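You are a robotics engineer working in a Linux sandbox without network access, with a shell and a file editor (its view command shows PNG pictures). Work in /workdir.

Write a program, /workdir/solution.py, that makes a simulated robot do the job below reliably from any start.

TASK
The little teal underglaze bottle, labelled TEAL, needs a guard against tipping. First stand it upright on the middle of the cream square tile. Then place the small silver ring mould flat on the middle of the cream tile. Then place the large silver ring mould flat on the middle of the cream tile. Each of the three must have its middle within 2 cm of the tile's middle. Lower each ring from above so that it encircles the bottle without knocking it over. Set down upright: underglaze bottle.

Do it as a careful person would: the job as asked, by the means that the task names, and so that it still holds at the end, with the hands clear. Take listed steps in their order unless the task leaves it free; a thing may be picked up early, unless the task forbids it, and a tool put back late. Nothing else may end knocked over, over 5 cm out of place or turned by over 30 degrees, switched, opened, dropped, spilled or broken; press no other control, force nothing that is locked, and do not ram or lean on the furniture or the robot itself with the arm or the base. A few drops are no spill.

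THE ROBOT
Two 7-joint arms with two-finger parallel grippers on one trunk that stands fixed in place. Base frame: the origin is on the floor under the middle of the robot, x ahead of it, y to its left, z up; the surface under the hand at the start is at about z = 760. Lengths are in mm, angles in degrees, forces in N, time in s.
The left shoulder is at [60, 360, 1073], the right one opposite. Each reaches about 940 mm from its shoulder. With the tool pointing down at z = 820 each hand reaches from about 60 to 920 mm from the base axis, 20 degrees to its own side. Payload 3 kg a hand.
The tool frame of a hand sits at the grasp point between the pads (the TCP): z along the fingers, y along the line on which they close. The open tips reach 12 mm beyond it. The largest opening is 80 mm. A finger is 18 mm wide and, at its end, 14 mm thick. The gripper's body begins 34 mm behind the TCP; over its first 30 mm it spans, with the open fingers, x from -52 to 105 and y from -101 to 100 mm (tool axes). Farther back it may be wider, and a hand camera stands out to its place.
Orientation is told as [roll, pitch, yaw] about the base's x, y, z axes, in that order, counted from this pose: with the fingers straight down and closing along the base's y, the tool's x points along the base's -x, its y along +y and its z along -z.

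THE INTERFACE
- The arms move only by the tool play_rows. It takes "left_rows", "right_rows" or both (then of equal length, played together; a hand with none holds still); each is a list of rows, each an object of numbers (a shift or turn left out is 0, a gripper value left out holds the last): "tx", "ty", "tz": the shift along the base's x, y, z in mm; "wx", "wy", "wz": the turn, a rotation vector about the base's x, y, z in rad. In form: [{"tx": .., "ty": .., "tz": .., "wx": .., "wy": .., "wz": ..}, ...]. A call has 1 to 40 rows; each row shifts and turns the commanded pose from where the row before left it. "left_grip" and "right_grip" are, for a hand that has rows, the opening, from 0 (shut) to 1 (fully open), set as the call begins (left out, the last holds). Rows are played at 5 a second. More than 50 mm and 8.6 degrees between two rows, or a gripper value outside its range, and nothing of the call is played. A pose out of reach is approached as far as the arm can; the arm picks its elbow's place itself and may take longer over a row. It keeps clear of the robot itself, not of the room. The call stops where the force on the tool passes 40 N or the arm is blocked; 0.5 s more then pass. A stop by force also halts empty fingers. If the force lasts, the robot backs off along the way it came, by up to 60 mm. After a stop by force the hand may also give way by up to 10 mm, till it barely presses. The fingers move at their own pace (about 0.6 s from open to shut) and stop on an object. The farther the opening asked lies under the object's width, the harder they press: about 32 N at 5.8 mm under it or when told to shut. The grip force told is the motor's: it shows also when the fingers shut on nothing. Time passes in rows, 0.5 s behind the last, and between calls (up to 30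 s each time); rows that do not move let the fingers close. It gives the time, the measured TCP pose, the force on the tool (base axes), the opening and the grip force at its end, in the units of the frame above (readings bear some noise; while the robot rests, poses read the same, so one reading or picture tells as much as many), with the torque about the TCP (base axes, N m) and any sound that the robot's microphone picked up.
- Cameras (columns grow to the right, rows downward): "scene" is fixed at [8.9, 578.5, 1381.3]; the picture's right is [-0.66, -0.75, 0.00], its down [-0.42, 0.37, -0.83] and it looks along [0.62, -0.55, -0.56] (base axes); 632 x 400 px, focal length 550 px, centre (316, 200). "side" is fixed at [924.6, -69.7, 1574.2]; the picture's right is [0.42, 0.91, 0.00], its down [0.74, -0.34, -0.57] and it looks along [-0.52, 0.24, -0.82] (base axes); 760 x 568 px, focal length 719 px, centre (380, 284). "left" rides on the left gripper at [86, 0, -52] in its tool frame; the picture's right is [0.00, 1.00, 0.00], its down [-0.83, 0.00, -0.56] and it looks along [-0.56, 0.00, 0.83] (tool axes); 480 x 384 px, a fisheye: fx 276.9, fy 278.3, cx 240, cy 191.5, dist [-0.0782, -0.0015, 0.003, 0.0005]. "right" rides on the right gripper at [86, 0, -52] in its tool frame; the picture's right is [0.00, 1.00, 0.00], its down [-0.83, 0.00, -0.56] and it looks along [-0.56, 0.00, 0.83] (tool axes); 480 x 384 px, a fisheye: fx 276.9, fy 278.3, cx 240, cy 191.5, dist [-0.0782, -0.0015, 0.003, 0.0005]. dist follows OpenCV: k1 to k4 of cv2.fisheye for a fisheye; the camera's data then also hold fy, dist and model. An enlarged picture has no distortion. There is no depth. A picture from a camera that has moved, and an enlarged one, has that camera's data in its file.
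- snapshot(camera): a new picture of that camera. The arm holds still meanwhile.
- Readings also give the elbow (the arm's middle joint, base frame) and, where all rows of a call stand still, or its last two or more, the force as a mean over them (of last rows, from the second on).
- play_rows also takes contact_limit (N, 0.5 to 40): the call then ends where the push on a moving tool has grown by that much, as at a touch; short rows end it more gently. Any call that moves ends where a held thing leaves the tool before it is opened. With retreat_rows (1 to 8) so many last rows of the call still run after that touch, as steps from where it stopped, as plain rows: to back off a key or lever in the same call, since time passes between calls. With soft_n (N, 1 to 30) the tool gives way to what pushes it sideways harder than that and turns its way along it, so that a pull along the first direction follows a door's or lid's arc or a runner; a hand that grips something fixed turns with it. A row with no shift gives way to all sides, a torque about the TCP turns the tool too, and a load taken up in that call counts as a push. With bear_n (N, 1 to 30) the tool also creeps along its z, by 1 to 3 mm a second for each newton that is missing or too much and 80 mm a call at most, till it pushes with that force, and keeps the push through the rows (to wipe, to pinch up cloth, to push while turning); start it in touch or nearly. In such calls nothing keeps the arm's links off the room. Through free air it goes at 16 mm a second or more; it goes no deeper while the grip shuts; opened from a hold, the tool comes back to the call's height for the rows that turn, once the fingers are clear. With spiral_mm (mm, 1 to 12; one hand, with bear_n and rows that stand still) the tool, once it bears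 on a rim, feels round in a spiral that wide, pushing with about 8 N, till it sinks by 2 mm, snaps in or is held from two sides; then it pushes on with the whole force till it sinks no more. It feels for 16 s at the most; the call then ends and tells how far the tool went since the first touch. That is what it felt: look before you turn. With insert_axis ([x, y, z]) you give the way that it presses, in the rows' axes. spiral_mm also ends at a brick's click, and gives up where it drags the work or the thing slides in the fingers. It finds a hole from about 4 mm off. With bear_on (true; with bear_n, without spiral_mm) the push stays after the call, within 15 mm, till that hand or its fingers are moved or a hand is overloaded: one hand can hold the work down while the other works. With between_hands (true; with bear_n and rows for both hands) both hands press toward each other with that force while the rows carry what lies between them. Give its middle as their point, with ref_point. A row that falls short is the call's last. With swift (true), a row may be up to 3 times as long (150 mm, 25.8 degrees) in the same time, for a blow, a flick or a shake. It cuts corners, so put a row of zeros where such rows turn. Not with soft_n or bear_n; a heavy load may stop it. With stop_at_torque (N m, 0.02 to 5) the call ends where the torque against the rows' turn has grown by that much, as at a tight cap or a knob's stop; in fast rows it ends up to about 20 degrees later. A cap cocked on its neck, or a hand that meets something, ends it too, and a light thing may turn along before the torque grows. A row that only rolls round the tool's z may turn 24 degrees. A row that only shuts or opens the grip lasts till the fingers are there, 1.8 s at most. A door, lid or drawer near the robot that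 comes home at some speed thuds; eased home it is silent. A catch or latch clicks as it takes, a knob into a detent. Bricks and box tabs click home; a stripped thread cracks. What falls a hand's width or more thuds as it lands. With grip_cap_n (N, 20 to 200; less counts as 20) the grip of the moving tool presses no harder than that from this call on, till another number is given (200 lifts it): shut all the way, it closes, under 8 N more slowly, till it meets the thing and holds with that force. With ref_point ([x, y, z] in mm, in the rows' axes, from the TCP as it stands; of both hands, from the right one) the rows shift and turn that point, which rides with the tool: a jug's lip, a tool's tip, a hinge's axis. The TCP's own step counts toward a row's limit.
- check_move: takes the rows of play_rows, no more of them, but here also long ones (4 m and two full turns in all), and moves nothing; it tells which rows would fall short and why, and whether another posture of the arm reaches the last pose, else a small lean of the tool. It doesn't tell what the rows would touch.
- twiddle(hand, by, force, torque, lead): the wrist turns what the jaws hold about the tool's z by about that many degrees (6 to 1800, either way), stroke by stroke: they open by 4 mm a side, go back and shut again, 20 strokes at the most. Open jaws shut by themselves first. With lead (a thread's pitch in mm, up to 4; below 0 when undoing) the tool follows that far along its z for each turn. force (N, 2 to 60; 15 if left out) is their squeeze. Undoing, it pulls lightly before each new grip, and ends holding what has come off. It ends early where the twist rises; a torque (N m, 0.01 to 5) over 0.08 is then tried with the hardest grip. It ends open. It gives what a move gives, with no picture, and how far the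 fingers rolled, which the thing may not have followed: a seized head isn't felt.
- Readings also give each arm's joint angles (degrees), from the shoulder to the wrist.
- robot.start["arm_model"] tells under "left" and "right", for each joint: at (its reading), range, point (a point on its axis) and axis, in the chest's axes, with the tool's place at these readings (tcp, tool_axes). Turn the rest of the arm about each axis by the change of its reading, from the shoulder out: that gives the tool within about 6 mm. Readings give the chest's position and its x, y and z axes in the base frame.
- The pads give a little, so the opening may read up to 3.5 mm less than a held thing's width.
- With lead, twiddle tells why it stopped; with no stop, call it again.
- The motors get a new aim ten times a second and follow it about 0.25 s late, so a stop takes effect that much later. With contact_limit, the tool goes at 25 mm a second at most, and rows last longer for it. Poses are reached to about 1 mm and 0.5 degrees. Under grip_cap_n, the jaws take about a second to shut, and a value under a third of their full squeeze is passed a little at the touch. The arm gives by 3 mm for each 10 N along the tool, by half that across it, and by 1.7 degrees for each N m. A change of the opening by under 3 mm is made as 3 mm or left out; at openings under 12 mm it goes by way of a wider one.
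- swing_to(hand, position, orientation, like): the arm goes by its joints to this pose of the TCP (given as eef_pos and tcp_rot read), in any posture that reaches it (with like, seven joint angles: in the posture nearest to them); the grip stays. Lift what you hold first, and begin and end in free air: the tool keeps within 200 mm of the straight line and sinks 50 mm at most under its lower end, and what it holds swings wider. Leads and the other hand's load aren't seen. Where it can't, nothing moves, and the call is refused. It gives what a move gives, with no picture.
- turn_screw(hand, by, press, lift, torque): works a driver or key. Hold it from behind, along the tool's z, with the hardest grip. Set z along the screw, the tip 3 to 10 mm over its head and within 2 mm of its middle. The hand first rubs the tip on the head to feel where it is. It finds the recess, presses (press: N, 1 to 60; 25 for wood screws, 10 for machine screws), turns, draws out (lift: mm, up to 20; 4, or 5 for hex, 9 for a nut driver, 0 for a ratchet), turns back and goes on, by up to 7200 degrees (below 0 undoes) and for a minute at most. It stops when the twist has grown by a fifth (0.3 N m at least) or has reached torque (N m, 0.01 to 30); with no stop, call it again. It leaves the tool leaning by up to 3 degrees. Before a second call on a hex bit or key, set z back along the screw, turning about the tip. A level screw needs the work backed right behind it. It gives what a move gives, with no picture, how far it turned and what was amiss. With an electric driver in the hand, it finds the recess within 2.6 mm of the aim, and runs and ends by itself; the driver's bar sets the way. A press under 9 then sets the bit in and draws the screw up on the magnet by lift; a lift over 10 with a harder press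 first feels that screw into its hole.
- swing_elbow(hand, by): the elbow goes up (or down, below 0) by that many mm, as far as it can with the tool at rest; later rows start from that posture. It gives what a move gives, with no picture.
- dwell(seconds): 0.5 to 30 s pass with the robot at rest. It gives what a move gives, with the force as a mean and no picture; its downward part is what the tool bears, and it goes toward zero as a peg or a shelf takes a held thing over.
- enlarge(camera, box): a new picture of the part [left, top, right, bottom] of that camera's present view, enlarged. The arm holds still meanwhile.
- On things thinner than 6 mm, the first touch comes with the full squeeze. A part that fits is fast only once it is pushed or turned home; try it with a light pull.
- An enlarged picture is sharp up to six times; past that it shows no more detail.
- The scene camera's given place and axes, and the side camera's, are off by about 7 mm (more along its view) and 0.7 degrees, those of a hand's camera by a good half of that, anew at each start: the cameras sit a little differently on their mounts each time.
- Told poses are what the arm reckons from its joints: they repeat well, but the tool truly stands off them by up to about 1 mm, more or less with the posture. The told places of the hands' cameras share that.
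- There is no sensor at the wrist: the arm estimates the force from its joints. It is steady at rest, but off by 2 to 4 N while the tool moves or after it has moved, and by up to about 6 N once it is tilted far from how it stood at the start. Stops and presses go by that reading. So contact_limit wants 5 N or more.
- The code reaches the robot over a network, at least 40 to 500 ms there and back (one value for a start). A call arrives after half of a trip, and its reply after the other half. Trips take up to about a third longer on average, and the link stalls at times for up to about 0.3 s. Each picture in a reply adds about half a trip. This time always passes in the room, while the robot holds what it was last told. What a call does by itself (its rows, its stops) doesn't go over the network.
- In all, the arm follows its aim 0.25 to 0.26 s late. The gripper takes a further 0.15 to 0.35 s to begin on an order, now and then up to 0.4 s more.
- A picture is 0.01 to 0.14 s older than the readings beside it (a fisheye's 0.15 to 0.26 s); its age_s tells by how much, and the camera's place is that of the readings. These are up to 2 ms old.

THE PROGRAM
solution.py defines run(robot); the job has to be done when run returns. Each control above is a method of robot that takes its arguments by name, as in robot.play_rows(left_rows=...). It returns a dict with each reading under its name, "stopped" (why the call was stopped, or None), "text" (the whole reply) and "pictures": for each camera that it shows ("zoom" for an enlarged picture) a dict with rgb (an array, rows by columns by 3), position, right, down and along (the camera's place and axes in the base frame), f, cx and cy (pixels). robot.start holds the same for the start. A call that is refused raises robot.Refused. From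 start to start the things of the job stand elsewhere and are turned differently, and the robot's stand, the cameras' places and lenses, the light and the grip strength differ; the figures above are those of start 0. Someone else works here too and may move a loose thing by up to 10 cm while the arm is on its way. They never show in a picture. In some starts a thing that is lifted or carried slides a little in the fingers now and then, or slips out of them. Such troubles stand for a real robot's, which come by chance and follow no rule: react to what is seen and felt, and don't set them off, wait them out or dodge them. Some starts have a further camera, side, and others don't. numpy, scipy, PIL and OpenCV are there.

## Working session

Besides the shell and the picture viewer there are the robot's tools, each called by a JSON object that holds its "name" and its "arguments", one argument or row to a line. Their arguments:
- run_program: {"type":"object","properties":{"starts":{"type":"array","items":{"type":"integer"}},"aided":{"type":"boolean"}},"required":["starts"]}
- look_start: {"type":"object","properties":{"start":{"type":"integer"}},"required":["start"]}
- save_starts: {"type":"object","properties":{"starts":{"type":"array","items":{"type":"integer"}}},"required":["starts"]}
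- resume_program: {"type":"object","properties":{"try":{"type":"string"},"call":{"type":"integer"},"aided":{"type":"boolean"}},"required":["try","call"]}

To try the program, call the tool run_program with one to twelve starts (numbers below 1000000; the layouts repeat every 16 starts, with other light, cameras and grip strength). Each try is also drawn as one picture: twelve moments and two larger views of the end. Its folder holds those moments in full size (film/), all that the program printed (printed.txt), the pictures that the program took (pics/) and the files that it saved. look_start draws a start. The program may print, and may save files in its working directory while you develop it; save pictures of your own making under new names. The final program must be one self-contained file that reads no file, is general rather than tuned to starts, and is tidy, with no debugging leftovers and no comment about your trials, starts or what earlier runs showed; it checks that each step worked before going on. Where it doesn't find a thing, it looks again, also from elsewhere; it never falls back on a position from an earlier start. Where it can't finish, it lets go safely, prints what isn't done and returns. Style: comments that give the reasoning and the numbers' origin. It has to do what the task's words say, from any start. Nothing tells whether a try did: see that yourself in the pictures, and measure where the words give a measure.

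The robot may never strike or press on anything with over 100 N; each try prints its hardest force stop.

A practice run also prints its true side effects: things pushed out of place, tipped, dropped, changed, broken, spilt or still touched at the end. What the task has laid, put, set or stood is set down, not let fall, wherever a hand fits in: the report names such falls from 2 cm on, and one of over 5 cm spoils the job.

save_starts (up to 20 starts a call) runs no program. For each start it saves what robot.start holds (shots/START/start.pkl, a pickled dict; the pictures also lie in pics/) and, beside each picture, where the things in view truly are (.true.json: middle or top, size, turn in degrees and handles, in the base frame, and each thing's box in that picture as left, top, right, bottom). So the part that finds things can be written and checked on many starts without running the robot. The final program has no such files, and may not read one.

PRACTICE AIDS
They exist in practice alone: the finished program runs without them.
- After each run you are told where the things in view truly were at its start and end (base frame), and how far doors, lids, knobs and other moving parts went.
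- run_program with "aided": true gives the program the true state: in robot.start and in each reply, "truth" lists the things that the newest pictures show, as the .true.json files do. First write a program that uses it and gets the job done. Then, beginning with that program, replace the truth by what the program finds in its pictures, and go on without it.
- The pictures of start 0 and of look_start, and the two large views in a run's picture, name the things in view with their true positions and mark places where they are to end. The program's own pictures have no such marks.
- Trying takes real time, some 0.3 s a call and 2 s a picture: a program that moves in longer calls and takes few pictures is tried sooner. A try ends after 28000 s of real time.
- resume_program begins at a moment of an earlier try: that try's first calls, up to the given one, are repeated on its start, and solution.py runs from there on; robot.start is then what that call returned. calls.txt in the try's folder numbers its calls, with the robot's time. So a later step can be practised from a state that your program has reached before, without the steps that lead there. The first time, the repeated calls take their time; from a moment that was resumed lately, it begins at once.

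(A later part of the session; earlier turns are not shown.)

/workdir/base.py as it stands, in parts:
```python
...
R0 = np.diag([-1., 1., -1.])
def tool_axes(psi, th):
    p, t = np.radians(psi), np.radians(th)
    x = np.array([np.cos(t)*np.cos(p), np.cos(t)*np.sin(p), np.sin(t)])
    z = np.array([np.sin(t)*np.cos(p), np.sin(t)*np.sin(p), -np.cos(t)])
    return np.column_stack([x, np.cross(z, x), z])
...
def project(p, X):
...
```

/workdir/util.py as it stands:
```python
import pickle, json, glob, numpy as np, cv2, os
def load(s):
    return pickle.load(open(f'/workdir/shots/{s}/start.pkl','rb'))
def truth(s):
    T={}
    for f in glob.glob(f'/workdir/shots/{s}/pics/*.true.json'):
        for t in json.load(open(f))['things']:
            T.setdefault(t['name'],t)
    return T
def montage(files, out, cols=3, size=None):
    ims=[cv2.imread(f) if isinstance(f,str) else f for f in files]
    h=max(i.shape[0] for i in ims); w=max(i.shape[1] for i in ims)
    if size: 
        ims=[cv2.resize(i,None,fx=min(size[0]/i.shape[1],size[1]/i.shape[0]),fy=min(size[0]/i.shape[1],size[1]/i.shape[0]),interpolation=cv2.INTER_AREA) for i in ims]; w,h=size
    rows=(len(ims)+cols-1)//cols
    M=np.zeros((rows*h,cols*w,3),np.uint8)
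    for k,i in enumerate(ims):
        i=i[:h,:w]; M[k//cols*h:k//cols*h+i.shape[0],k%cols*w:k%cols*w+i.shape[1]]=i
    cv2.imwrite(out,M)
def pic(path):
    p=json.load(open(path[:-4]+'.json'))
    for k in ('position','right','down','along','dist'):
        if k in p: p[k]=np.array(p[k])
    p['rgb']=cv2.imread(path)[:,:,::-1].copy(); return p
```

```bash
cd /workdir; cut -c1-170 runs/003_start0/printed.txt | head -16; ls runs/003_start0/pics; python3 -c "
from util import *
from base import *
import glob
p=pic(sorted(glob.glob('runs/003_start0/pics/*zoom.png'))[0])
line=open('runs/003_start0/printed.txt').readline(); print(line)
import re
a=re.findall(r'\[([^\]]*)\]',line)
pos=np.array(eval(a[1])); R=Rot.from_euler('xyz',eval(a[2]),degrees=True).as_matrix()@R0
im=cv2.resize(p['rgb'][:,:,::-1],None,fx=2,fy=2,interpolation=cv2.INTER_CUBIC)
for x in range(-60,111,10):
  for z in range(-110,21,10):
    u=project(p,pos+R@[x,0,z])*2+0.5
    cv2.circle(im,tuple(int(v) for v in u),3 if x==0 or z==0 else 2,(0,0,255) if x%50==0 or z%50==0 else (0,255,0),-1)
cv2.imwrite('viz/a.png',im)
"
```

```text
right go [ 600. -200.  950.] 0 50 -> [599.9, -200.8, 949.6] [0.0, 50.1, 180.0] F [2.2, 0.8, -2.8] w 80.0 0.0 q [11.7, 8.0, 1.9, 131.9, -130.4, 14.0, -40.1] stop None t 6.
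left go [ 560.  200. 1000.] 90 -50 -> [559.3, 200.3, 999.6] [0.3, -50.3, -90.3] F [-1.6, 1.3, 1.2] w 80.0 0.0 q [17.3, 3.1, -12.9, 131.9, 62.5, 60.8, -126.3] stop None t 
left go [ 560.  300. 1050.] 180 0 -> [558.8, 299.1, 1050.7] [-0.1, 0.2, 0.1] F [-0.8, -1.0, -2.0] w 80.0 0.0 q [1.2, -6.3, 5.5, 129.0, 0.9, 57.4, 6.4] stop None t 13.9
right go [ 640. -230.  850.] 0 0 -> [639.2, -229.9, 849.2] [-0.2, -0.2, -179.6] F [-0.7, 0.9, -0.5] w 80.0 0.1 q [-14.1, 29.6, 26.9, 117.0, -20.9, 38.2, -153.8] stop None
right go [ 640. -230.  765.] 0 0 -> [639.6, -229.7, 772.0] [0.0, 0.1, 179.7] F [-1.1, 0.0, 1.2] w 80.0 0.0 q [-10.1, 39.1, 21.7, 114.8, -27.1, 30.9, -149.0] stop stopped 
[639.7, -229.6, 772.1] [0.1, 0.1, 179.7] [0.0, 0.5, -1.1] [0.0, -0.15, 0.01]
right go [ 640. -230.  850.] 0 0 -> [640.1, -230.9, 849.2] [0.1, 0.2, 179.7] F [0.1, -0.6, -2.5] w 80.0 0.1 q [-14.5, 29.6, 27.3, 117.2, -21.8, 37.8, -152.5] stop None t 
right go [ 640. -230.  850.] 0 40 -> [639.8, -230.0, 850.0] [0.2, 39.9, -179.5] F [1.9, 1.2, -1.5] w 80.0 0.1 q [-13.5, 27.9, 21.8, 121.5, -125.6, 14.0, -55.8] stop None 
right go [ 640. -230.  765.] 0 40 -> [640.2, -229.1, 774.8] [0.2, 39.8, -180.0] F [2.4, -0.2, -1.5] w 80.0 0.1 q [-14.0, 39.0, 23.4, 117.5, -136.0, 20.6, -48.0] stop stop
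[640.2, -229.2, 774.9] [0.2, 39.8, -179.9] [2.6, 0.0, -1.7] [-0.19, -0.02, 0.29]
right go [ 640. -230.  850.] 0 40 -> [639.7, -230.6, 849.4] [-0.3, 40.0, 179.7] F [1.6, 0.7, -1.6] w 80.0 0.1 q [-13.0, 27.8, 21.3, 121.5, -125.9, 13.9, -54.8] stop None 
right go [ 640. -230.  850.] 0 50 -> [640.1, -229.4, 851.0] [0.3, 50.0, -180.0] F [2.4, 1.0, -4.3] w 80.0 0.0 q [-16.2, 27.3, 27.5, 124.9, -143.8, 25.4, -37.6] stop None 
right go [ 640. -230.  765.] 0 50 -> [639.3, -229.5, 774.2] [-0.1, 50.2, -179.8] F [2.9, 1.7, -2.8] w 80.0 0.0 q [-15.4, 38.6, 26.7, 122.0, -152.2, 32.9, -33.0] stop stop
[639.4, -229.4, 774.3] [-0.2, 50.2, -179.8] [2.8, 1.8, -2.7] [-0.4, -0.34, 0.08]
right go [ 640. -230.  850.] 0 50 -> [640.7, -230.2, 849.1] [0.4, 49.7, -179.9] F [3.0, 1.1, -2.0] w 80.0 0.1 q [-15.4, 27.4, 26.5, 124.6, -143.9, 25.0, -37.3] stop None 
right go [ 640. -230.  850.] 0 55 -> [640.1, -230.3, 850.4] [-0.8, 55.2, 179.5] F [3.3, 1.3, -1.9] w 80.0 0.0 q [-16.8, 27.2, 28.8, 127.1, -151.5, 31.5, -29.9] stop None 
000_left.json
000_left.png
000_right.json
000_right.png
000_scene.json
000_scene.png
000_side.json
000_side.png
004_left.json
004_left.png
005_zoom.json
005_zoom.png
right go [ 600. -200.  950.] 0 50 -> [599.9, -200.8, 949.6] [0.0, 50.1, 180.0] F [2.2, 0.8, -2.8] w 80.0 0.0 q [11.7, 8.0, 1.9, 131.9, -130.4, 14.0, -40.1] stop None t 6.0
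```

View /workdir/viz/a.png

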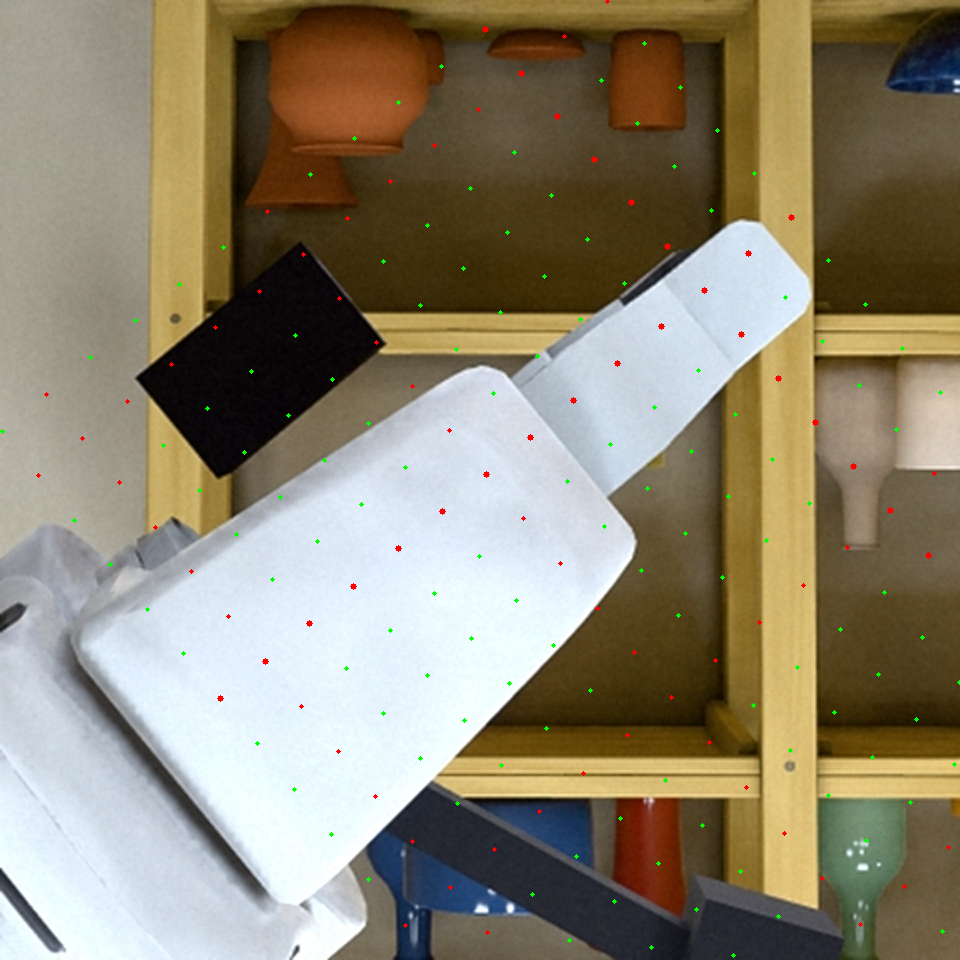

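```bash
cd /workdir; cat > kin.py <<'E'
from util import *
from base import *
from scipy.optimize import least_squares
def rod(a,t):
    K=np.array([[0,-a[2],a[1]],[a[2],0,-a[0]],[-a[1],a[0],0]]); return np.eye(3)+np.sin(t)*K+(1-np.cos(t))*K@K
class Kin:
    def __init__(s,st,n):
        m=st['arm_model'][n]; s.at=np.array(m['at']); s.rng=np.array(m['range']); s.P=np.array(m['point'])+st['chest position']; s.A=np.array(m['axis']); s.A/=np.linalg.norm(s.A,axis=1)[:,None]
        s.t=np.array(m['tcp'])+st['chest position']; s.R=np.array(m['tool_axes']).T
    def fk(s,q):
        R=np.eye(3);t=np.zeros(3);P=[];A=[]
        for i in range(7):
            p=R@s.P[i]+t;a=R@s.A[i];P.append(p);A.append(a)
            Q=rod(a,np.radians(q[i]-s.at[i]));R=Q@R;t=Q@(t-p)+p
        return R@s.t+t,R@s.R,np.array(P),np.array(A)
    def ik(s,pos,R,q0,it=60):
        q=np.array(q0,float); q0=q.copy()
        for k in range(it):
            p,Rq,P,A=s.fk(q)
            e=np.r_[(pos-p)/300,Rot.from_matrix(R@Rq.T).as_rotvec()]
            J=np.vstack([np.cross(A,p-P).T/300,A.T])
            Ji=J.T@np.linalg.inv(J@J.T+1e-3*np.eye(6))
            lim=np.clip(s.rng[:,0]+20-q,0,None)-np.clip(q-s.rng[:,1]+20,0,None)
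            nul=np.radians(0.1*(q0-q)*np.array([0,0,1,0,0,0,0])+0.3*lim)*(k<it-10)
            dq=np.degrees(Ji@e+(np.eye(7)-Ji@J)@nul)
            dq*=min(1,15/(np.abs(dq).max()+1e-9))
            q=np.clip(q+dq,s.rng[:,0]+3,s.rng[:,1]-3)
        return q,np.linalg.norm(e)*300,P
if __name__=='__main__':
    st=load(0);K=Kin(st,'right')
    print(K.fk([-14.4, 38.2, 26.5, 124.1, -156.3, 39.0, -28.6]))
    for pos in [(506,-151),(560,-390),(650,-100),(810,-170),(650,70),(700,120),(650,170),(560,200),(604,319),(835,149)]:
        al=np.degrees(np.arctan2(pos[1]+360,pos[0]-60)); print(pos,'az',round(al),'r',round(np.hypot(pos[1]+360,pos[0]-60)))
        for fam,ds,seed in (('A',(-90,-70,-50,-30,-10,10),[0,40,0,110,-120,40,-50]),('B',(-10,10,30,50,70,90),[0,40,0,110,120,40,50]),('C',(-20,0,20),[0,40,0,90,0,-10,-180])):
            out=[]
            for d in ds:
                seed[0]=al
                q,e,P=K.ik(np.array([*pos,787.]),tool_axes(al+d,55),seed)
                out.append(f"{d}:"+('x' if e>1 else f"{q[2]:.0f},{q[3]:.0f},{q[4]:.0f},{q[5]:.0f},{q[6]:.0f} z{P[4][2]-760:.0f}"))
            print('  ',fam,' | '.join(out))
E
python3 kin.py
```

```text
(array([ 640.48586597, -228.94194583,  776.59969001]), array([[ 5.72021159e-01,  3.56519230e-03,  8.20231270e-01],
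       [ 4.89142698e-03, -9.99987605e-01,  9.35334094e-04],
       [ 8.20224437e-01,  3.47709820e-03, -5.72031502e-01]]), array([[  60.        , -359.9       , 1072.9       ],
       [  60.        , -359.9       , 1072.9       ],
       [ 249.25073805, -408.48602771, 1321.23373927],
       [ 314.66348408, -387.31557742, 1275.53259386],
       [ 515.08725741, -270.93007627,  958.48839157],
       [ 515.08725741, -270.93007627,  958.48839157],
       [ 558.43415843, -229.03571878,  833.76181467]]), array([[ 0.00000000e+00,  0.00000000e+00,  1.00000000e+00],
       [ 2.48763814e-01,  9.68564177e-01,  0.00000000e+00],
       [ 5.98987796e-01, -1.53807865e-01,  7.85847797e-01],
       [-1.17093187e-01,  9.53997395e-01,  2.76003907e-01],
       [ 3.20246615e-01,  2.99285284e-01, -8.98816124e-01],
       [-2.70723629e-01, -8.80343198e-01, -3.89492709e-01],
       [ 8.20231167e-01,  9.35333977e-04, -5.72031430e-01]]))
(506, -151) az 25 r 493
   A -90:1,123,-62,64,-25 z211 | -70:1,132,-83,56,-23 z212 | -50:1,138,-108,49,-19 z214 | -30:1,141,-135,44,-13 z216 | -10:x | 10:x
   B -10:x | 10:x | 30:-1,141,135,44,13 z216 | 50:-1,138,108,49,19 z214 | 70:-1,132,83,56,23 z212 | 90:-1,123,62,64,25 z211
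   C -20:x | 0:x | 20:x
(560, -390) az -3 r 501
   A -90:1,121,-62,65,-26 z211 | -70:1,130,-83,56,-24 z211 | -50:1,136,-107,49,-20 z214 | -30:1,140,-135,44,-13 z216 | -10:x | 10:x
   B -10:x | 10:x | 30:-1,140,135,44,13 z216 | 50:-1,136,107,49,20 z214 | 70:-1,130,83,56,24 z212 | 90:-1,121,62,65,26 z211
   C -20:x | 0:x | 20:x
(650, -100) az 24 r 645
   A -90:1,90,-59,71,-40 z201 | -70:1,103,-77,57,-40 z201 | -50:1,110,-99,44,-36 z204 | -30:1,113,-127,34,-28 z209 | -10:8,112,-159,28,-19 z214 | 10:x
   B -10:x | 10:-8,112,159,28,19 z214 | 30:-1,113,127,34,28 z209 | 50:-1,110,99,44,36 z204 | 70:-1,103,77,57,40 z201 | 90:-1,90,59,71,40 z201
   C -20:x | 0:x | 20:x
(810, -170) az 14 r 774
   A -90:x | -70:1,67,-69,61,-58 z184 | -50:1,80,-87,43,-55 z187 | -30:1,84,-110,27,-50 z192 | -10:2,78,-144,12,-33 z206 | 10:42,73,-154,5,-74 z166
   B -10:-42,73,154,5,74 z166 | 10:-2,78,143,12,33 z206 | 30:-1,84,110,27,50 z192 | 50:-1,80,87,43,55 z187 | 70:-1,67,68,61,58 z184 | 90:x
   C -20:-19,86,47,-23,-188 z74 | 0:x | 20:19,86,-48,-23,-171 z74
(650, 70) az 36 r 730
   A -90:1,62,-56,77,-52 z190 | -70:1,81,-72,59,-51 z191 | -50:1,92,-92,43,-48 z194 | -30:0,94,-117,29,-41 z200 | -10:6,91,-151,18,-27 z210 | 10:49,88,-160,13,-75 z165
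   B -10:-49,88,160,13,75 z165 | 10:-6,91,151,18,27 z210 | 30:-0,94,117,29,41 z200 | 50:-1,92,92,43,48 z194 | 70:-1,81,72,59,51 z191 | 90:-1,62,56,77,52 z190
   C -20:-18,100,37,-30,-179 z74 | 0:x | 20:18,100,-37,-30,-181 z74
(700, 120) az 37 r 800
   A -90:x | -70:1,55,-66,63,-63 z178 | -50:1,72,-83,43,-60 z181 | -30:1,76,-104,26,-56 z186 | -10:1,69,-135,9,-42 z199 | 10:34,61,-149,-1,-72 z168
   B -10:-34,61,149,-1,72 z168 | 10:-1,69,135,9,42 z199 | 30:-1,76,104,26,56 z186 | 50:-1,72,83,43,60 z181 | 70:-1,55,66,63,63 z178 | 90:x
   C -20:-27,79,50,-16,-185 z74 | 0:0,86,-0,-26,-180 z74 | 20:27,78,-52,-16,-173 z74
(650, 170) az 42 r 793
   A -90:x | -70:1,58,-67,62,-62 z180 | -50:1,74,-84,43,-59 z183 | -30:1,78,-106,26,-54 z188 | -10:1,72,-137,9,-39 z202 | 10:36,65,-151,1,-73 z167
   B -10:-36,65,151,1,73 z167 | 10:-1,72,137,9,39 z202 | 30:-1,78,106,26,54 z188 | 50:-1,74,84,43,59 z183 | 70:-1,58,67,62,62 z180 | 90:x
   C -20:-24,80,51,-18,-188 z74 | 0:0,88,-0,-27,-180 z74 | 20:24,80,-52,-18,-171 z74
(560, 200) az 48 r 751
   A -90:1,51,-55,80,-56 z186 | -70:1,75,-70,60,-54 z188 | -50:1,87,-89,43,-51 z191 | -30:0,90,-114,28,-45 z197 | -10:4,85,-148,15,-30 z208 | 10:46,82,-157,9,-74 z165
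   B -10:-46,82,157,9,74 z165 | 10:-4,85,148,15,30 z208 | 30:-0,90,114,28,45 z197 | 50:-1,87,89,43,51 z191 | 70:-1,75,70,60,54 z188 | 90:-1,51,55,80,56 z186
   C -20:-18,94,41,-27,-183 z74 | 0:x | 20:17,94,-42,-27,-176 z74
(604, 319) az 51 r 870
   A -90:x | -70:x | -50:1,31,-66,48,-84 z154 | -30:1,50,-83,25,-80 z158 | -10:1,46,-86,5,-92 z144 | 10:23,54,-41,-7,-171 z74
   B -10:x | 10:-1,46,86,5,92 z144 | 30:-1,50,83,25,80 z158 | 50:-1,31,66,48,84 z154 | 70:x | 90:x
   C -20:-41,59,8,-2,-135 z95 | 0:0,58,-0,-12,-180 z74 | 20:47,55,-41,1,-201 z78
(835, 149) az 33 r 927
   A -90:x | -70:x | -50:x | -30:x | -10:x | 10:x
   B -10:x | 10:x | 30:x | 50:x | 70:x | 90:x
   C -20:x | 0:x | 20:x
```

```bash
cd /workdir; cat > aided.py <<'E'
import numpy as np, cv2, pickle
from scipy.spatial.transform import Rotation as Rot
R0 = np.diag([-1., 1., -1.])
TH = 55.
def tool_axes(psi, th):
    p, t = np.radians(psi), np.radians(th)
    x = np.array([np.cos(t)*np.cos(p), np.cos(t)*np.sin(p), np.sin(t)])
    z = np.array([np.sin(t)*np.cos(p), np.sin(t)*np.sin(p), -np.cos(t)])
    return np.column_stack([x, np.cross(z, x), z])
def project(p, X):
    X = np.asarray(X, float) - p['position']
    c = np.stack([X@p['right'], X@p['down'], X@p['along']], -1)
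    if p.get('model') == 'fisheye':
        r = np.hypot(c[..., 0], c[..., 1]) + 1e-9; t = np.arctan2(r, c[..., 2]); k = p['dist']; t2 = t*t
        s = t*(1+t2*(k[0]+t2*(k[1]+t2*(k[2]+t2*k[3]))))/r
    else:
        s = 1/c[..., 2]
    return np.stack([p['cx']+p['f']*s*c[..., 0], p['cy']+p.get('fy', p['f'])*s*c[..., 1]], -1)
LOG = []
NAMES = dict(b='underglaze bottle', t='bisque tile', s='small ring mould', l='large ring mould')
TRUE = {}
def note(rep):
    for t in rep.get('truth', []):
        for k, n in NAMES.items():
            if t['name'] == n: TRUE[k] = t
class Arm:
    def __init__(s, robot, name):
        s.r, s.n = robot, name; s.sg = 1 if name == 'left' else -1
        s.last = robot.start
        s.psi = 180.*s.sg; s.th = 0.
        s.pos = np.array(robot.start[name+'_eef_pos'])
        s.R = s.meas()[1]
    def meas(s):
        return np.array(s.last[s.n+'_eef_pos']), Rot.from_euler('xyz', s.last[s.n+'_tcp_rot'], degrees=True).as_matrix() @ R0
    def az(s, p): return np.degrees(np.arctan2(p[1]-360*s.sg, p[0]-60))
    def rad(s, p): return np.hypot(p[1]-360*s.sg, p[0]-60)
    def say(s, what):
        L = s.last
        print(f"{L['clock']:6.1f}", s.n[0], what, 'err', np.round(s.meas()[0]-s.pos, 1), np.round(np.degrees(Rot.from_matrix(s.meas()[1]@s.R.T).as_rotvec()), 1), 'F', L[s.n+'_ft_force'], 'w', L[s.n+'_gripper_width'], L[s.n+'_grip_force'], 'q', np.round(L[s.n+'_joint angles']).astype(int), L['stopped'] or '', [l for l in L['text'].split('\n') if 'sound' in l or 'heard' in l])
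    def go(s, pos, psi=None, th=None, grip=None, step=30., **kw):
        psi = s.psi if psi is None else psi; th = s.th if th is None else th
        pos = np.array(pos, float)
        n = int(max(1, np.ceil(np.linalg.norm(pos-s.pos)/step), np.ceil(np.hypot(psi-s.psi, th-s.th)/5)))
        rows = []; pp, Rp = s.pos, s.R
        for i in range(1, n+1):
            a = i/n; a = a if 'contact_limit' in kw else (1-np.cos(np.pi*a))/2
            p = s.pos+(pos-s.pos)*a; R = tool_axes(s.psi+(psi-s.psi)*a, s.th+(th-s.th)*a)
            rows.append(dict(zip(('tx','ty','tz','wx','wy','wz'), map(float, np.r_[p-pp, Rot.from_matrix(R@Rp.T).as_rotvec()])))); pp, Rp = p, R
        if grip is not None: kw[s.n+'_grip'] = grip
        for i in range(0, len(rows), 40):
            s.last = s.r.play_rows(**{s.n+'_rows': rows[i:i+40]}, **kw)
            if s.last['stopped']: break
        s.psi, s.th, s.pos, s.R = psi, th, pos, Rp
        s.say(f'go {np.round(pos,1)} {psi:.0f}')
        if s.last['stopped']: s.pos, s.R = s.meas()
        return s.last
    def swing(s, pos, psi, th, like):
        R = tool_axes(psi, th)
        s.last = s.r.swing_to(hand=s.n, position=list(map(float, pos)), orientation=list(map(float, Rot.from_matrix(R@R0.T).as_euler('xyz', degrees=True))), like=like)
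        s.psi, s.th, s.pos, s.R = psi, th, np.array(pos, float), R
        s.say('swing')
    def grip(s, g, n=1, **kw):
        s.last = s.r.play_rows(**{s.n+'_rows': [{}]*n, s.n+'_grip': g}, **kw); s.say(f'grip {g:.2f}')
        return s.last
    def snap(s, tag, cam=None):
        r = s.r.snapshot(camera=cam or s.n); return s.keep(tag, r, r['pictures'][cam or s.n])
    def keep(s, tag, r, p):
        note(r)
        LOG.append(dict(tag=tag, hand=s.n, pic=p, read={k: v for k, v in s.last.items() if k not in ('pictures', 'truth', 'text')}, truth=dict(TRUE)))
        print('      ', tag, {k: (t['centre'], t['tilt']) for k, t in TRUE.items()})
        return p
    def zoom(s, tag, X, rad):
        pos, R = s.meas()
        cam = dict(s.r.start['pictures'][s.n], position=pos+R@[86, 0, -52], right=R@[0, 1, 0], down=R@[-.827, 0, -.562], along=R@[-.562, 0, .827])
        u = project(cam, X); h = 277*rad/np.linalg.norm(X-cam['position'])
        box = [max(0, u[0]-h), max(0, u[1]-h), min(480, u[0]+h), min(384, u[1]+h)]
        r = s.r.enlarge(camera=s.n, box=[float(b) for b in box]); return s.keep(tag, r, r['pictures']['zoom'])
    def ready(s):
        s.go([s.pos[0], s.pos[1], max(s.pos[2], 950)])
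        s.go([500, 260*s.sg, 1050], 25*s.sg, TH, grip=1.)
def xy(k): return np.array(TRUE[k]['centre'][:2])
def back(psi): return -np.array([np.cos(np.radians(psi)), np.sin(np.radians(psi))])
def transfer(A, k):
    h = 45 if k == 'b' else 27; u0 = 5
    for _ in range(3):
        p = xy(k); psi = A.az(p)+45*A.sg
        A.go([*(p+back(psi)*60), 920], psi); A.snap(k+'_far'); A.zoom(k+'_farz', np.r_[xy(k), 790], 80)
        if np.linalg.norm(xy(k)-p) > 3: continue
        A.go([*(p+back(psi)*u0), 760+h+45]); A.zoom(k+'_hover', np.r_[xy(k), 792], 70)
        if np.linalg.norm(xy(k)-p) < 3: break
    A.go([*(p+back(psi)*u0), 760+h], step=6, contact_limit=8)
    A.grip(0.)
    A.zoom(k+'_grip', A.pos, 55)
    up = 45 if k == 'b' else 105
    A.go(A.pos+[0, 0, up], step=15); A.zoom(k+'_lift', A.pos, 55)
    g = xy('t' if k == 'b' else 'b'); psi = A.az(g)+45*A.sg
    A.go([*(g+back(psi)*75), A.pos[2]], psi); A.snap(k+'_near'); A.zoom(k+'_nearz', np.r_[g, 790], 80)
    g = xy('t' if k == 'b' else 'b')
    A.go([*(g+back(psi)*u0), A.pos[2]]); A.zoom(k+'_over', A.pos, 55)
    A.go([*(g+back(psi)*u0), 769+h+30], step=6, contact_limit=6); A.zoom(k+'_half', A.pos, 55)
    A.go([*(g+back(psi)*u0), 769+h-3], step=3, contact_limit=5)
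    A.zoom(k+'_down', A.pos, 55)
    A.grip(1.)
    A.go(A.pos+np.r_[back(psi)*15, 45], step=10); A.zoom(k+'_left', np.r_[g, 800], 75)
    A.go([*(g+back(psi)*60), 920]); A.zoom(k+'_check', np.r_[g, 790], 90)
def run(robot):
    note(robot.start)
    arms = [Arm(robot, 'left'), Arm(robot, 'right')]
    try:
        for A in arms:
            A.swing([500, 260*A.sg, 1050], 25*A.sg, TH, [10, -10, 0, 140, -100, 40, -40])
        for A in arms:
            A.snap('survey'); A.zoom('pads', A.meas()[0], 62)
        A.snap('scene', 'scene')
        for k in 'bsl':
            A = min(arms, key=lambda a: max(a.rad(xy(k)), a.rad(xy('t'))))
            if max(A.rad(xy(k)), A.rad(xy('t'))) > 850: print('too far'); break
            transfer(A, k); A.ready(); A.snap('survey')
    finally:
        pickle.dump(LOG, open('log.pkl', 'wb'))
E
cp aided.py solution.py
```

```text
(no output)
```

{"name": "run_program", "arguments": {
  "starts": [0],
  "aided": true
}}

```text
start 0: the program ran to its end; ended at 101 s after 88 calls; force stops 0; side effects: none; picture: runs/004_start0/film.png
truly, at the start (base frame, mm): underglaze bottle middle [600.0, 120.0, 798.0], turned 180.0 degrees; bisque tile face top [613.0, -81.0, 769.0], turned -72.0 degrees; small ring mould middle [539.0, 39.0, 776.0], turned -45.0 degrees; bisque tile middle [613.0, -81.0, 764.0], turned -68.0 degrees; large ring mould middle [586.0, 363.0, 776.0], turned -53.0 degrees; calliper wing nut middle [505.0, -370.0, 774.0], turned to 0.0 degrees (shut 0.0, open 180.0); calliper leg middle [579.0, -347.0, 766.0], turned to 0.0 degrees (shut 0.0, open 60.0); wooden callipers middle [593.0, -388.0, 769.0], turned 180.0 degrees; glaze jar lid middle [830.0, 420.0, 844.0], turned -90.0 degrees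; stirring stick middle [829.0, 270.0, 853.0], turned -177.0 degrees; bottle cap middle [600.0, 120.0, 829.0], turned 180.0 degrees; glaze brush middle [821.0, 280.0, 854.0], turned -174.0 degrees; glaze jar middle [830.0, 420.0, 804.0], turned -90.0 degrees; brush beaker middle [850.0, 280.0, 808.0], turned 180.0 degrees; wine glass middle [770.0, -460.0, 857.0], turned 180.0 degrees; rubber stamp middle [560.0, -550.0, 795.0], turned -90.0 degrees
truly, at the end (base frame, mm): underglaze bottle middle [613.0, -81.0, 807.0], turned 166.0 degrees; bisque tile face top [613.0, -81.0, 769.0], turned -72.0 degrees; small ring mould middle [613.0, -81.0, 785.0], turned -58.0 degrees; bisque tile middle [613.0, -81.0, 764.0], turned -68.0 degrees; large ring mould middle [612.0, -81.0, 785.0], turned -92.0 degrees; calliper wing nut middle [505.0, -370.0, 774.0], turned to 0.0 degrees (shut 0.0, open 180.0); bottle cap middle [613.0, -81.0, 838.0], turned 166.0 degrees; calliper leg middle [579.0, -347.0, 766.0], turned to 0.0 degrees (shut 0.0, open 60.0); wooden callipers middle [593.0, -388.0, 769.0], turned 180.0 degrees; wine glass middle [770.0, -460.0, 857.0], turned 180.0 degrees; stirring stick middle [829.0, 270.0, 853.0], turned -177.0 degrees; glaze brush middle [821.0, 280.0, 854.0], turned -174.0 degrees; rubber stamp middle [560.0, -550.0, 795.0], turned -90.0 degrees; lid middle [900.0, -360.0, 1047.0], turned -100.0 degrees; glaze jar lid middle [830.0, 420.0, 844.0], turned -90.0 degrees; brush beaker middle [850.0, 280.0, 808.0], turned 180.0 degrees
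truly, parts that move: calliper wing nut turns from 0 (shut) to 180 (open) degrees: 0 at the start, 0 to 0 on the way, 0 at the end; calliper leg turns from 0 (shut) to 60 (open) degrees: 0 at the start, 0 to 0 on the way, 0 at the end; banding wheel top turns from 0 (shut) to 360 (open) degrees: 0 at the start, 0 to 0 on the way, 0 at the end
.8] w 68.2 31.2 q [ 37  29  14 114 -95  48 -48]  []
       l_near {'b': ([613.0, -81.0, 807.0], 0), 's': ([613.0, -81.0, 785.0], 0), 't': ([613.0, -81.0, 764.0], 0), 'l': ([542.0, -89.0, 879.0], 1)}
       l_nearz {'b': ([613.0, -81.0, 807.0], 0), 's': ([613.0, -81.0, 785.0], 0), 't': ([613.0, -81.0, 764.0], 0), 'l': ([542.0, -88.0, 879.0], 1)}
  84.1 l go [608.  -81.6 892. ] 6 err [-0.4  0.7 -0.3] [-0.2 -0.1 -0.4] F [-1.8, 0.7, 0.7] w 68.2 31.3 q [ 34  34  12 106 -97  44 -53]  []
       l_over {'b': ([613.0, -81.0, 807.0], 0), 's': ([613.0, -81.0, 785.0], 0), 't': ([613.0, -81.0, 764.0], 0), 'l': ([613.0, -80.0, 878.0], 1)}
  87.8 l go [608.  -81.6 826. ] 6 err [-0.   1.2  0.2] [-0.2 -0.1 -0.4] F [-0.5, 0.5, 2.3] w 68.2 31.4 q [  35   42   10  102 -102   44  -46]  []
       l_half {'b': ([613.0, -81.0, 807.0], 0), 's': ([613.0, -81.0, 785.0], 0), 't': ([613.0, -81.0, 764.0], 0), 'l': ([612.0, -80.0, 812.0], 1)}
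  91.1 l go [608.  -81.6 793. ] 6 err [-0.  -0.1  5.9] [-0.3 -0.2 -0.3] F [-2.1, 0.5, 0.0] w 68.2 31.0 q [  36   46    9  100 -104   44  -44] stopped in row 11 (left hand): the force on the tool changed by as much as was asked; the commanded pose now lies on the row's line, as far along as the tool got []
       l_down {'b': ([613.0, -81.0, 807.0], 0), 's': ([613.0, -81.0, 785.0], 0), 't': ([613.0, -81.0, 764.0], 0), 'l': ([612.0, -81.0, 785.0], 0)}
  92.7 l grip 1.00 err [ 0.   0.  -0.1] [-0.   0.1 -0. ] F [-2.1, 0.5, -0.7] w 80.0 0.2 q [  36   46    9  100 -104   44  -44]  []
  94.4 l go [593.1 -83.4 843.9] 6 err [-0.2  0.7  0.3] [0.  0.2 0.2] F [-1.1, 1.0, -1.4] w 80.0 0.0 q [ 36  39  11 105 -99  45 -48]  []
       l_left {'b': ([613.0, -81.0, 807.0], 0), 's': ([613.0, -81.0, 785.0], 0), 't': ([613.0, -81.0, 764.0], 0), 'l': ([612.0, -81.0, 785.0], 0)}
  96.0 l go [553.4 -87.7 920. ] 6 err [ 0.1  0.9 -0.2] [0.1 0.2 0.1] F [0.5, 0.8, -1.6] w 80.0 0.1 q [ 37  27  13 114 -92  47 -53]  []
       l_check {'b': ([613.0, -81.0, 807.0], 0), 's': ([613.0, -81.0, 785.0], 0), 't': ([613.0, -81.0, 764.0], 0), 'l': ([612.0, -81.0, 785.0], 0)}
  97.1 l go [553.4 -87.7 950. ] 6 err [-0.3  0.5 -0.7] [0.1 0.3 0.2] F [-1.0, 1.6, 0.7] w 80.0 0.1 q [ 36  23  14 114 -89  47 -56]  []
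 100.4 l go [ 500.  260. 1050.] 25 err [ 0.7  1.  -0.4] [-0.1  0.3  0.3] F [-1.5, -0.3, -1.7] w 80.0 0.1 q [ 19 -24  -1 156 -87  35 -65]  []
       survey {'b': ([613.0, -81.0, 807.0], 0), 's': ([613.0, -81.0, 785.0], 0), 't': ([613.0, -81.0, 764.0], 0), 'l': ([612.0, -81.0, 785.0], 0)}
```

```bash
cd /workdir; grep -v '^      ' runs/004_start0/printed.txt | cut -c1-175 | head -42; cat >> util.py <<'E'
def log(run): return pickle.load(open(glob.glob(f'/workdir/runs/{run}*/log.pkl')[0],'rb'))
def lab(e,extra=''):
    im=e['pic']['rgb'][:,:,::-1].copy(); cv2.putText(im,e['tag']+' '+e['hand'][0]+' '+extra,(4,18),0,0.6,(255,0,0),2); return im
E
python3 -c "
from util import *
L=log('004')
print([e['tag'] for e in L])
montage([lab(e) for e in L[:20]],'viz/a.png',5,(380,380))
montage([lab(e) for e in L[20:]],'viz/b.png',5,(380,380))
"
```

```text
   2.9 l swing err [-0.5  0.1 -0.5] [ 0.1 -0.2 -0.2] F [-1.4, 1.2, -0.6] w 80.0 0.2 q [ 26 -24  -7 156 -89  37 -64]  []
   5.9 r swing err [ 0.2 -0.6  0.2] [ 0.1 -0.3  0. ] F [2.0, 0.8, -3.2] w 80.0 0.1 q [ 26 -24  -7 156 -89  37 -64]  []
   9.5 l go [544.   98.5 920. ] 21 err [-0.3  0.4 -0.1] [ 0.1  0.2 -0.1] F [-1.8, 1.4, 0.0] w 80.0 0.0 q [ 34  11   3 135 -94  44 -43]  []
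  11.3 l go [595.3 118.2 850. ] 21 err [-0.2  0.7 -0.4] [ 0.1  0.2 -0.1] F [-1.3, 0.5, 0.2] w 80.0 0.0 q [  31   25    0  126 -104   42  -35]  []
  14.1 l go [595.3 118.2 805. ] 21 err [-0.   0.4  0. ] [ 0.1  0.1 -0.2] F [-1.4, 0.6, 0.1] w 80.0 0.2 q [  31   31    0  124 -108   43  -30]  []
  16.0 l grip 0.00 err [-0.1  0.6  0. ] [ 0.1  0.2 -0.2] F [-1.3, 0.9, 0.3] w 34.0 31.3 q [  31   31    0  124 -108   43  -30]  []
  17.6 l go [595.3 118.2 850. ] 21 err [-0.   0.7  0.3] [ 0.1  0.2 -0.1] F [-0.4, 1.5, -2.8] w 33.8 32.0 q [  31   25    0  126 -104   42  -35]  []
  20.1 l go [538.5 -89.4 850. ] 6 err [0.1 0.1 0.2] [0.1 0.  0. ] F [-0.6, 1.5, -1.9] w 34.0 31.9 q [ 42  34   9 112 -97  47 -44]  []
  21.9 l go [608.  -81.6 850. ] 6 err [-0.5  0.1 -0.3] [0.1 0.  0.1] F [-1.5, 0.8, -1.2] w 33.8 31.7 q [ 38  39   7 103 -98  43 -49]  []
  23.1 l go [608.  -81.6 844. ] 6 err [-0.3  0.1  0. ] [0.1 0.  0. ] F [-0.6, 0.5, -0.2] w 33.8 31.6 q [ 38  40   7 103 -98  43 -48]  []
  26.4 l go [608.  -81.6 811. ] 6 err [ 0.5 -0.   3.1] [0.1 0.  0. ] F [-0.7, 1.7, 1.8] w 33.8 31.8 q [  39   43    6  101 -100   43  -46] stopped in row 11 (left hand): the f
  28.1 l grip 1.00 err [-0.5  0.4 -0.1] [0.  0.  0.1] F [-1.1, 1.5, 0.9] w 80.0 0.1 q [  39   43    6  101 -100   43  -46]  []
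  29.8 l go [593.6 -83.3 859.1] 6 err [-0.6  0.1  0.2] [0.1 0.  0. ] F [-0.4, 0.2, -2.0] w 80.0 0.1 q [ 39  37   8 106 -97  44 -49]  []
  31.4 l go [553.4 -87.7 920. ] 6 err [-0.5 -0.2 -0.3] [-0.  -0.1 -0.1] F [-1.0, 0.6, -1.8] w 80.0 0.0 q [ 40  26  10 114 -92  45 -52]  []
  32.6 l go [553.4 -87.7 950. ] 6 err [-0.6  0.1 -0.1] [-0.1 -0.1 -0.1] F [-1.3, 0.2, -0.3] w 80.0 0.0 q [ 39  23  10 114 -89  45 -56]  []
  35.9 l go [ 500.  260. 1050.] 25 err [-0.2  0.7 -0.4] [-0.2 -0.2 -0.1] F [-1.7, -1.1, -2.4] w 80.0 0.0 q [ 22 -24  -4 156 -88  36 -64]  []
  39.3 r go [479.2  44.4 920. ] -5 err [ 0.4 -0.1  0.3] [ 0.2 -0.  -0.3] F [3.4, 0.7, -1.5] w 80.0 0.1 q [ 41  16  12 129 -94  46 -45]  []
  41.3 r go [534.   39.5 832. ] -5 err [ 0.3 -0.6 -0.1] [ 0.2 -0.1 -0.4] F [1.9, 0.3, -2.5] w 80.0 0.1 q [  39   31    8  120 -105   45  -37]  []
  44.0 r go [534.   39.5 787. ] -5 err [ 0.4 -0.1  1. ] [ 0.2 -0.1 -0.4] F [3.0, 0.8, -2.7] w 80.0 0.0 q [  40   37    8  117 -109   46  -32]  []
  46.0 r grip 0.00 err [ 0.3 -0.4  0.5] [ 0.2 -0.  -0.4] F [3.0, 0.8, -2.9] w 48.5 32.2 q [  40   38    8  117 -109   46  -32]  []
  48.3 r go [534.   39.5 892. ] -5 err [-0.   0.   0.4] [ 0.2 -0.  -0.2] F [2.8, 0.5, -3.7] w 48.5 31.8 q [  38   23    9  122 -100   43  -44]  []
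  50.2 r go [541.8 -57.5 892. ] -18 err [-0.1 -0.5  0.6] [ 0.2 -0.2  0. ] F [3.3, 1.1, -2.9] w 48.5 32.2 q [ 35  18   6 131 -96  46 -40]  []
  52.0 r go [608.3 -79.4 892. ] -18 err [ 0.6 -0.4  0.9] [ 0.2 -0.2  0.1] F [2.1, 2.3, -1.6] w 48.5 32.3 q [ 30  22   3 123 -99  41 -43]  []
  55.6 r go [608.3 -79.4 826. ] -18 err [ 0.2 -0.3  0.9] [ 0.1 -0.1 -0. ] F [1.1, 1.3, -1.9] w 48.5 31.8 q [  33   31    1  120 -105   42  -35]  []
  59.0 r go [608.3 -79.4 793. ] -18 err [ 0.6 -0.2  3.5] [ 0.1 -0.1 -0. ] F [1.0, 2.6, -0.9] w 48.5 31.8 q [  33   36    1  118 -107   43  -32] stopped in row 11 (right hand):
  60.6 r grip 1.00 err [0. 0. 0.] [0. 0. 0.] F [0.9, 2.6, -1.0] w 80.0 0.1 q [  33   36    1  118 -107   43  -32]  []
  62.2 r go [594.7 -74.9 841.5] -18 err [-0.7 -0.2  0.3] [ 0.2 -0.2  0.1] F [2.7, 1.4, -1.9] w 80.0 0.1 q [  34   28    2  122 -103   43  -36]  []
  63.8 r go [556.  -62.2 920. ] -18 err [-1.2 -0.6 -1.3] [ 0.1 -0.1  0.1] F [3.6, 0.8, -3.0] w 80.0 0.2 q [ 35  15   4 130 -94  44 -44]  []
  65.0 r go [556.  -62.2 950. ] -18 err [-0.9 -0.4 -0.3] [ 0.2 -0.1  0.1] F [2.3, 0.9, -3.3] w 80.0 0.1 q [ 35  11   4 131 -90  44 -48]  []
  67.2 r go [ 500. -260. 1050.] -25 err [-1.2 -0.5 -0.3] [-0.1 -0.   0.1] F [2.9, 4.1, -2.3] w 80.0 0.2 q [ 24 -24  -5 156 -88  36 -65]  []
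  69.2 l go [543.8 320.3 920. ] 45 err [-0.3  0.5 -0.4] [ 0.1 -0.1 -0.1] F [-1.4, -0.1, -1.5] w 80.0 0.0 q [ 19   3  -4 146 -95  45 -38]  []
  71.3 l go [582.5 359.4 832. ] 45 err [-0.5  0.4 -0.1] [ 0.1 -0.1 -0. ] F [-0.8, -0.6, -1.7] w 80.0 0.1 q [  15   21   -7  137 -108   42  -25]  []
  74.0 l go [582.5 359.4 787. ] 45 err [-0.1  0.7 -0.6] [ 0.1 -0.1 -0. ] F [-1.2, 0.1, -1.1] w 80.0 0.1 q [  15   28   -6  133 -112   44  -19]  []
  75.8 l grip 0.00 err [-0.1  0.6 -0.4] [ 0.  -0.1 -0.1] F [-1.5, 0.1, -1.1] w 68.6 32.0 q [  15   28   -6  133 -112   44  -19]  []
  78.1 l go [582.5 359.4 892. ] 45 err [-0.5  0.5  0.4] [ 0.  0. -0.] F [0.7, 0.2, -4.5] w 68.2 31.2 q [  15   11   -7  140 -103   41  -35]  []
  82.3 l go [538.5 -89.4 892. ] 6 err [-0.7  0.3  0.3] [-0.2 -0.1 -0.4] F [-0.4, 2.2, -0.8] w 68.2 31.2 q [ 37  29  14 114 -95  48 -48]  []
  84.1 l go [608.  -81.6 892. ] 6 err [-0.4  0.7 -0.3] [-0.2 -0.1 -0.4] F [-1.8, 0.7, 0.7] w 68.2 31.3 q [ 34  34  12 106 -97  44 -53]  []
  87.8 l go [608.  -81.6 826. ] 6 err [-0.   1.2  0.2] [-0.2 -0.1 -0.4] F [-0.5, 0.5, 2.3] w 68.2 31.4 q [  35   42   10  102 -102   44  -46]  []
  91.1 l go [608.  -81.6 793. ] 6 err [-0.  -0.1  5.9] [-0.3 -0.2 -0.3] F [-2.1, 0.5, 0.0] w 68.2 31.0 q [  36   46    9  100 -104   44  -44] stopped in row 11 (left hand): th
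  92.7 l grip 1.00 err [ 0.   0.  -0.1] [-0.   0.1 -0. ] F [-2.1, 0.5, -0.7] w 80.0 0.2 q [  36   46    9  100 -104   44  -44]  []
  94.4 l go [593.1 -83.4 843.9] 6 err [-0.2  0.7  0.3] [0.  0.2 0.2] F [-1.1, 1.0, -1.4] w 80.0 0.0 q [ 36  39  11 105 -99  45 -48]  []
  96.0 l go [553.4 -87.7 920. ] 6 err [ 0.1  0.9 -0.2] [0.1 0.2 0.1] F [0.5, 0.8, -1.6] w 80.0 0.1 q [ 37  27  13 114 -92  47 -53]  []
['survey', 'pads', 'survey', 'pads', 'scene', 'b_far', 'b_farz', 'b_hover', 'b_grip', 'b_lift', 'b_near', 'b_nearz', 'b_over', 'b_half', 'b_down', 'b_left', 'b_check', 'survey', 's_far', 's_farz', 's_hover', 's_grip', 's_lift', 's_near', 's_nearz', 's_over', 's_half', 's_down', 's_left', 's_check', 'survey', 'l_far', 'l_farz', 'l_hover', 'l_grip', 'l_lift', 'l_near', 'l_nearz', 'l_over', 'l_half', 'l_down', 'l_left', 'l_check', 'survey']
```

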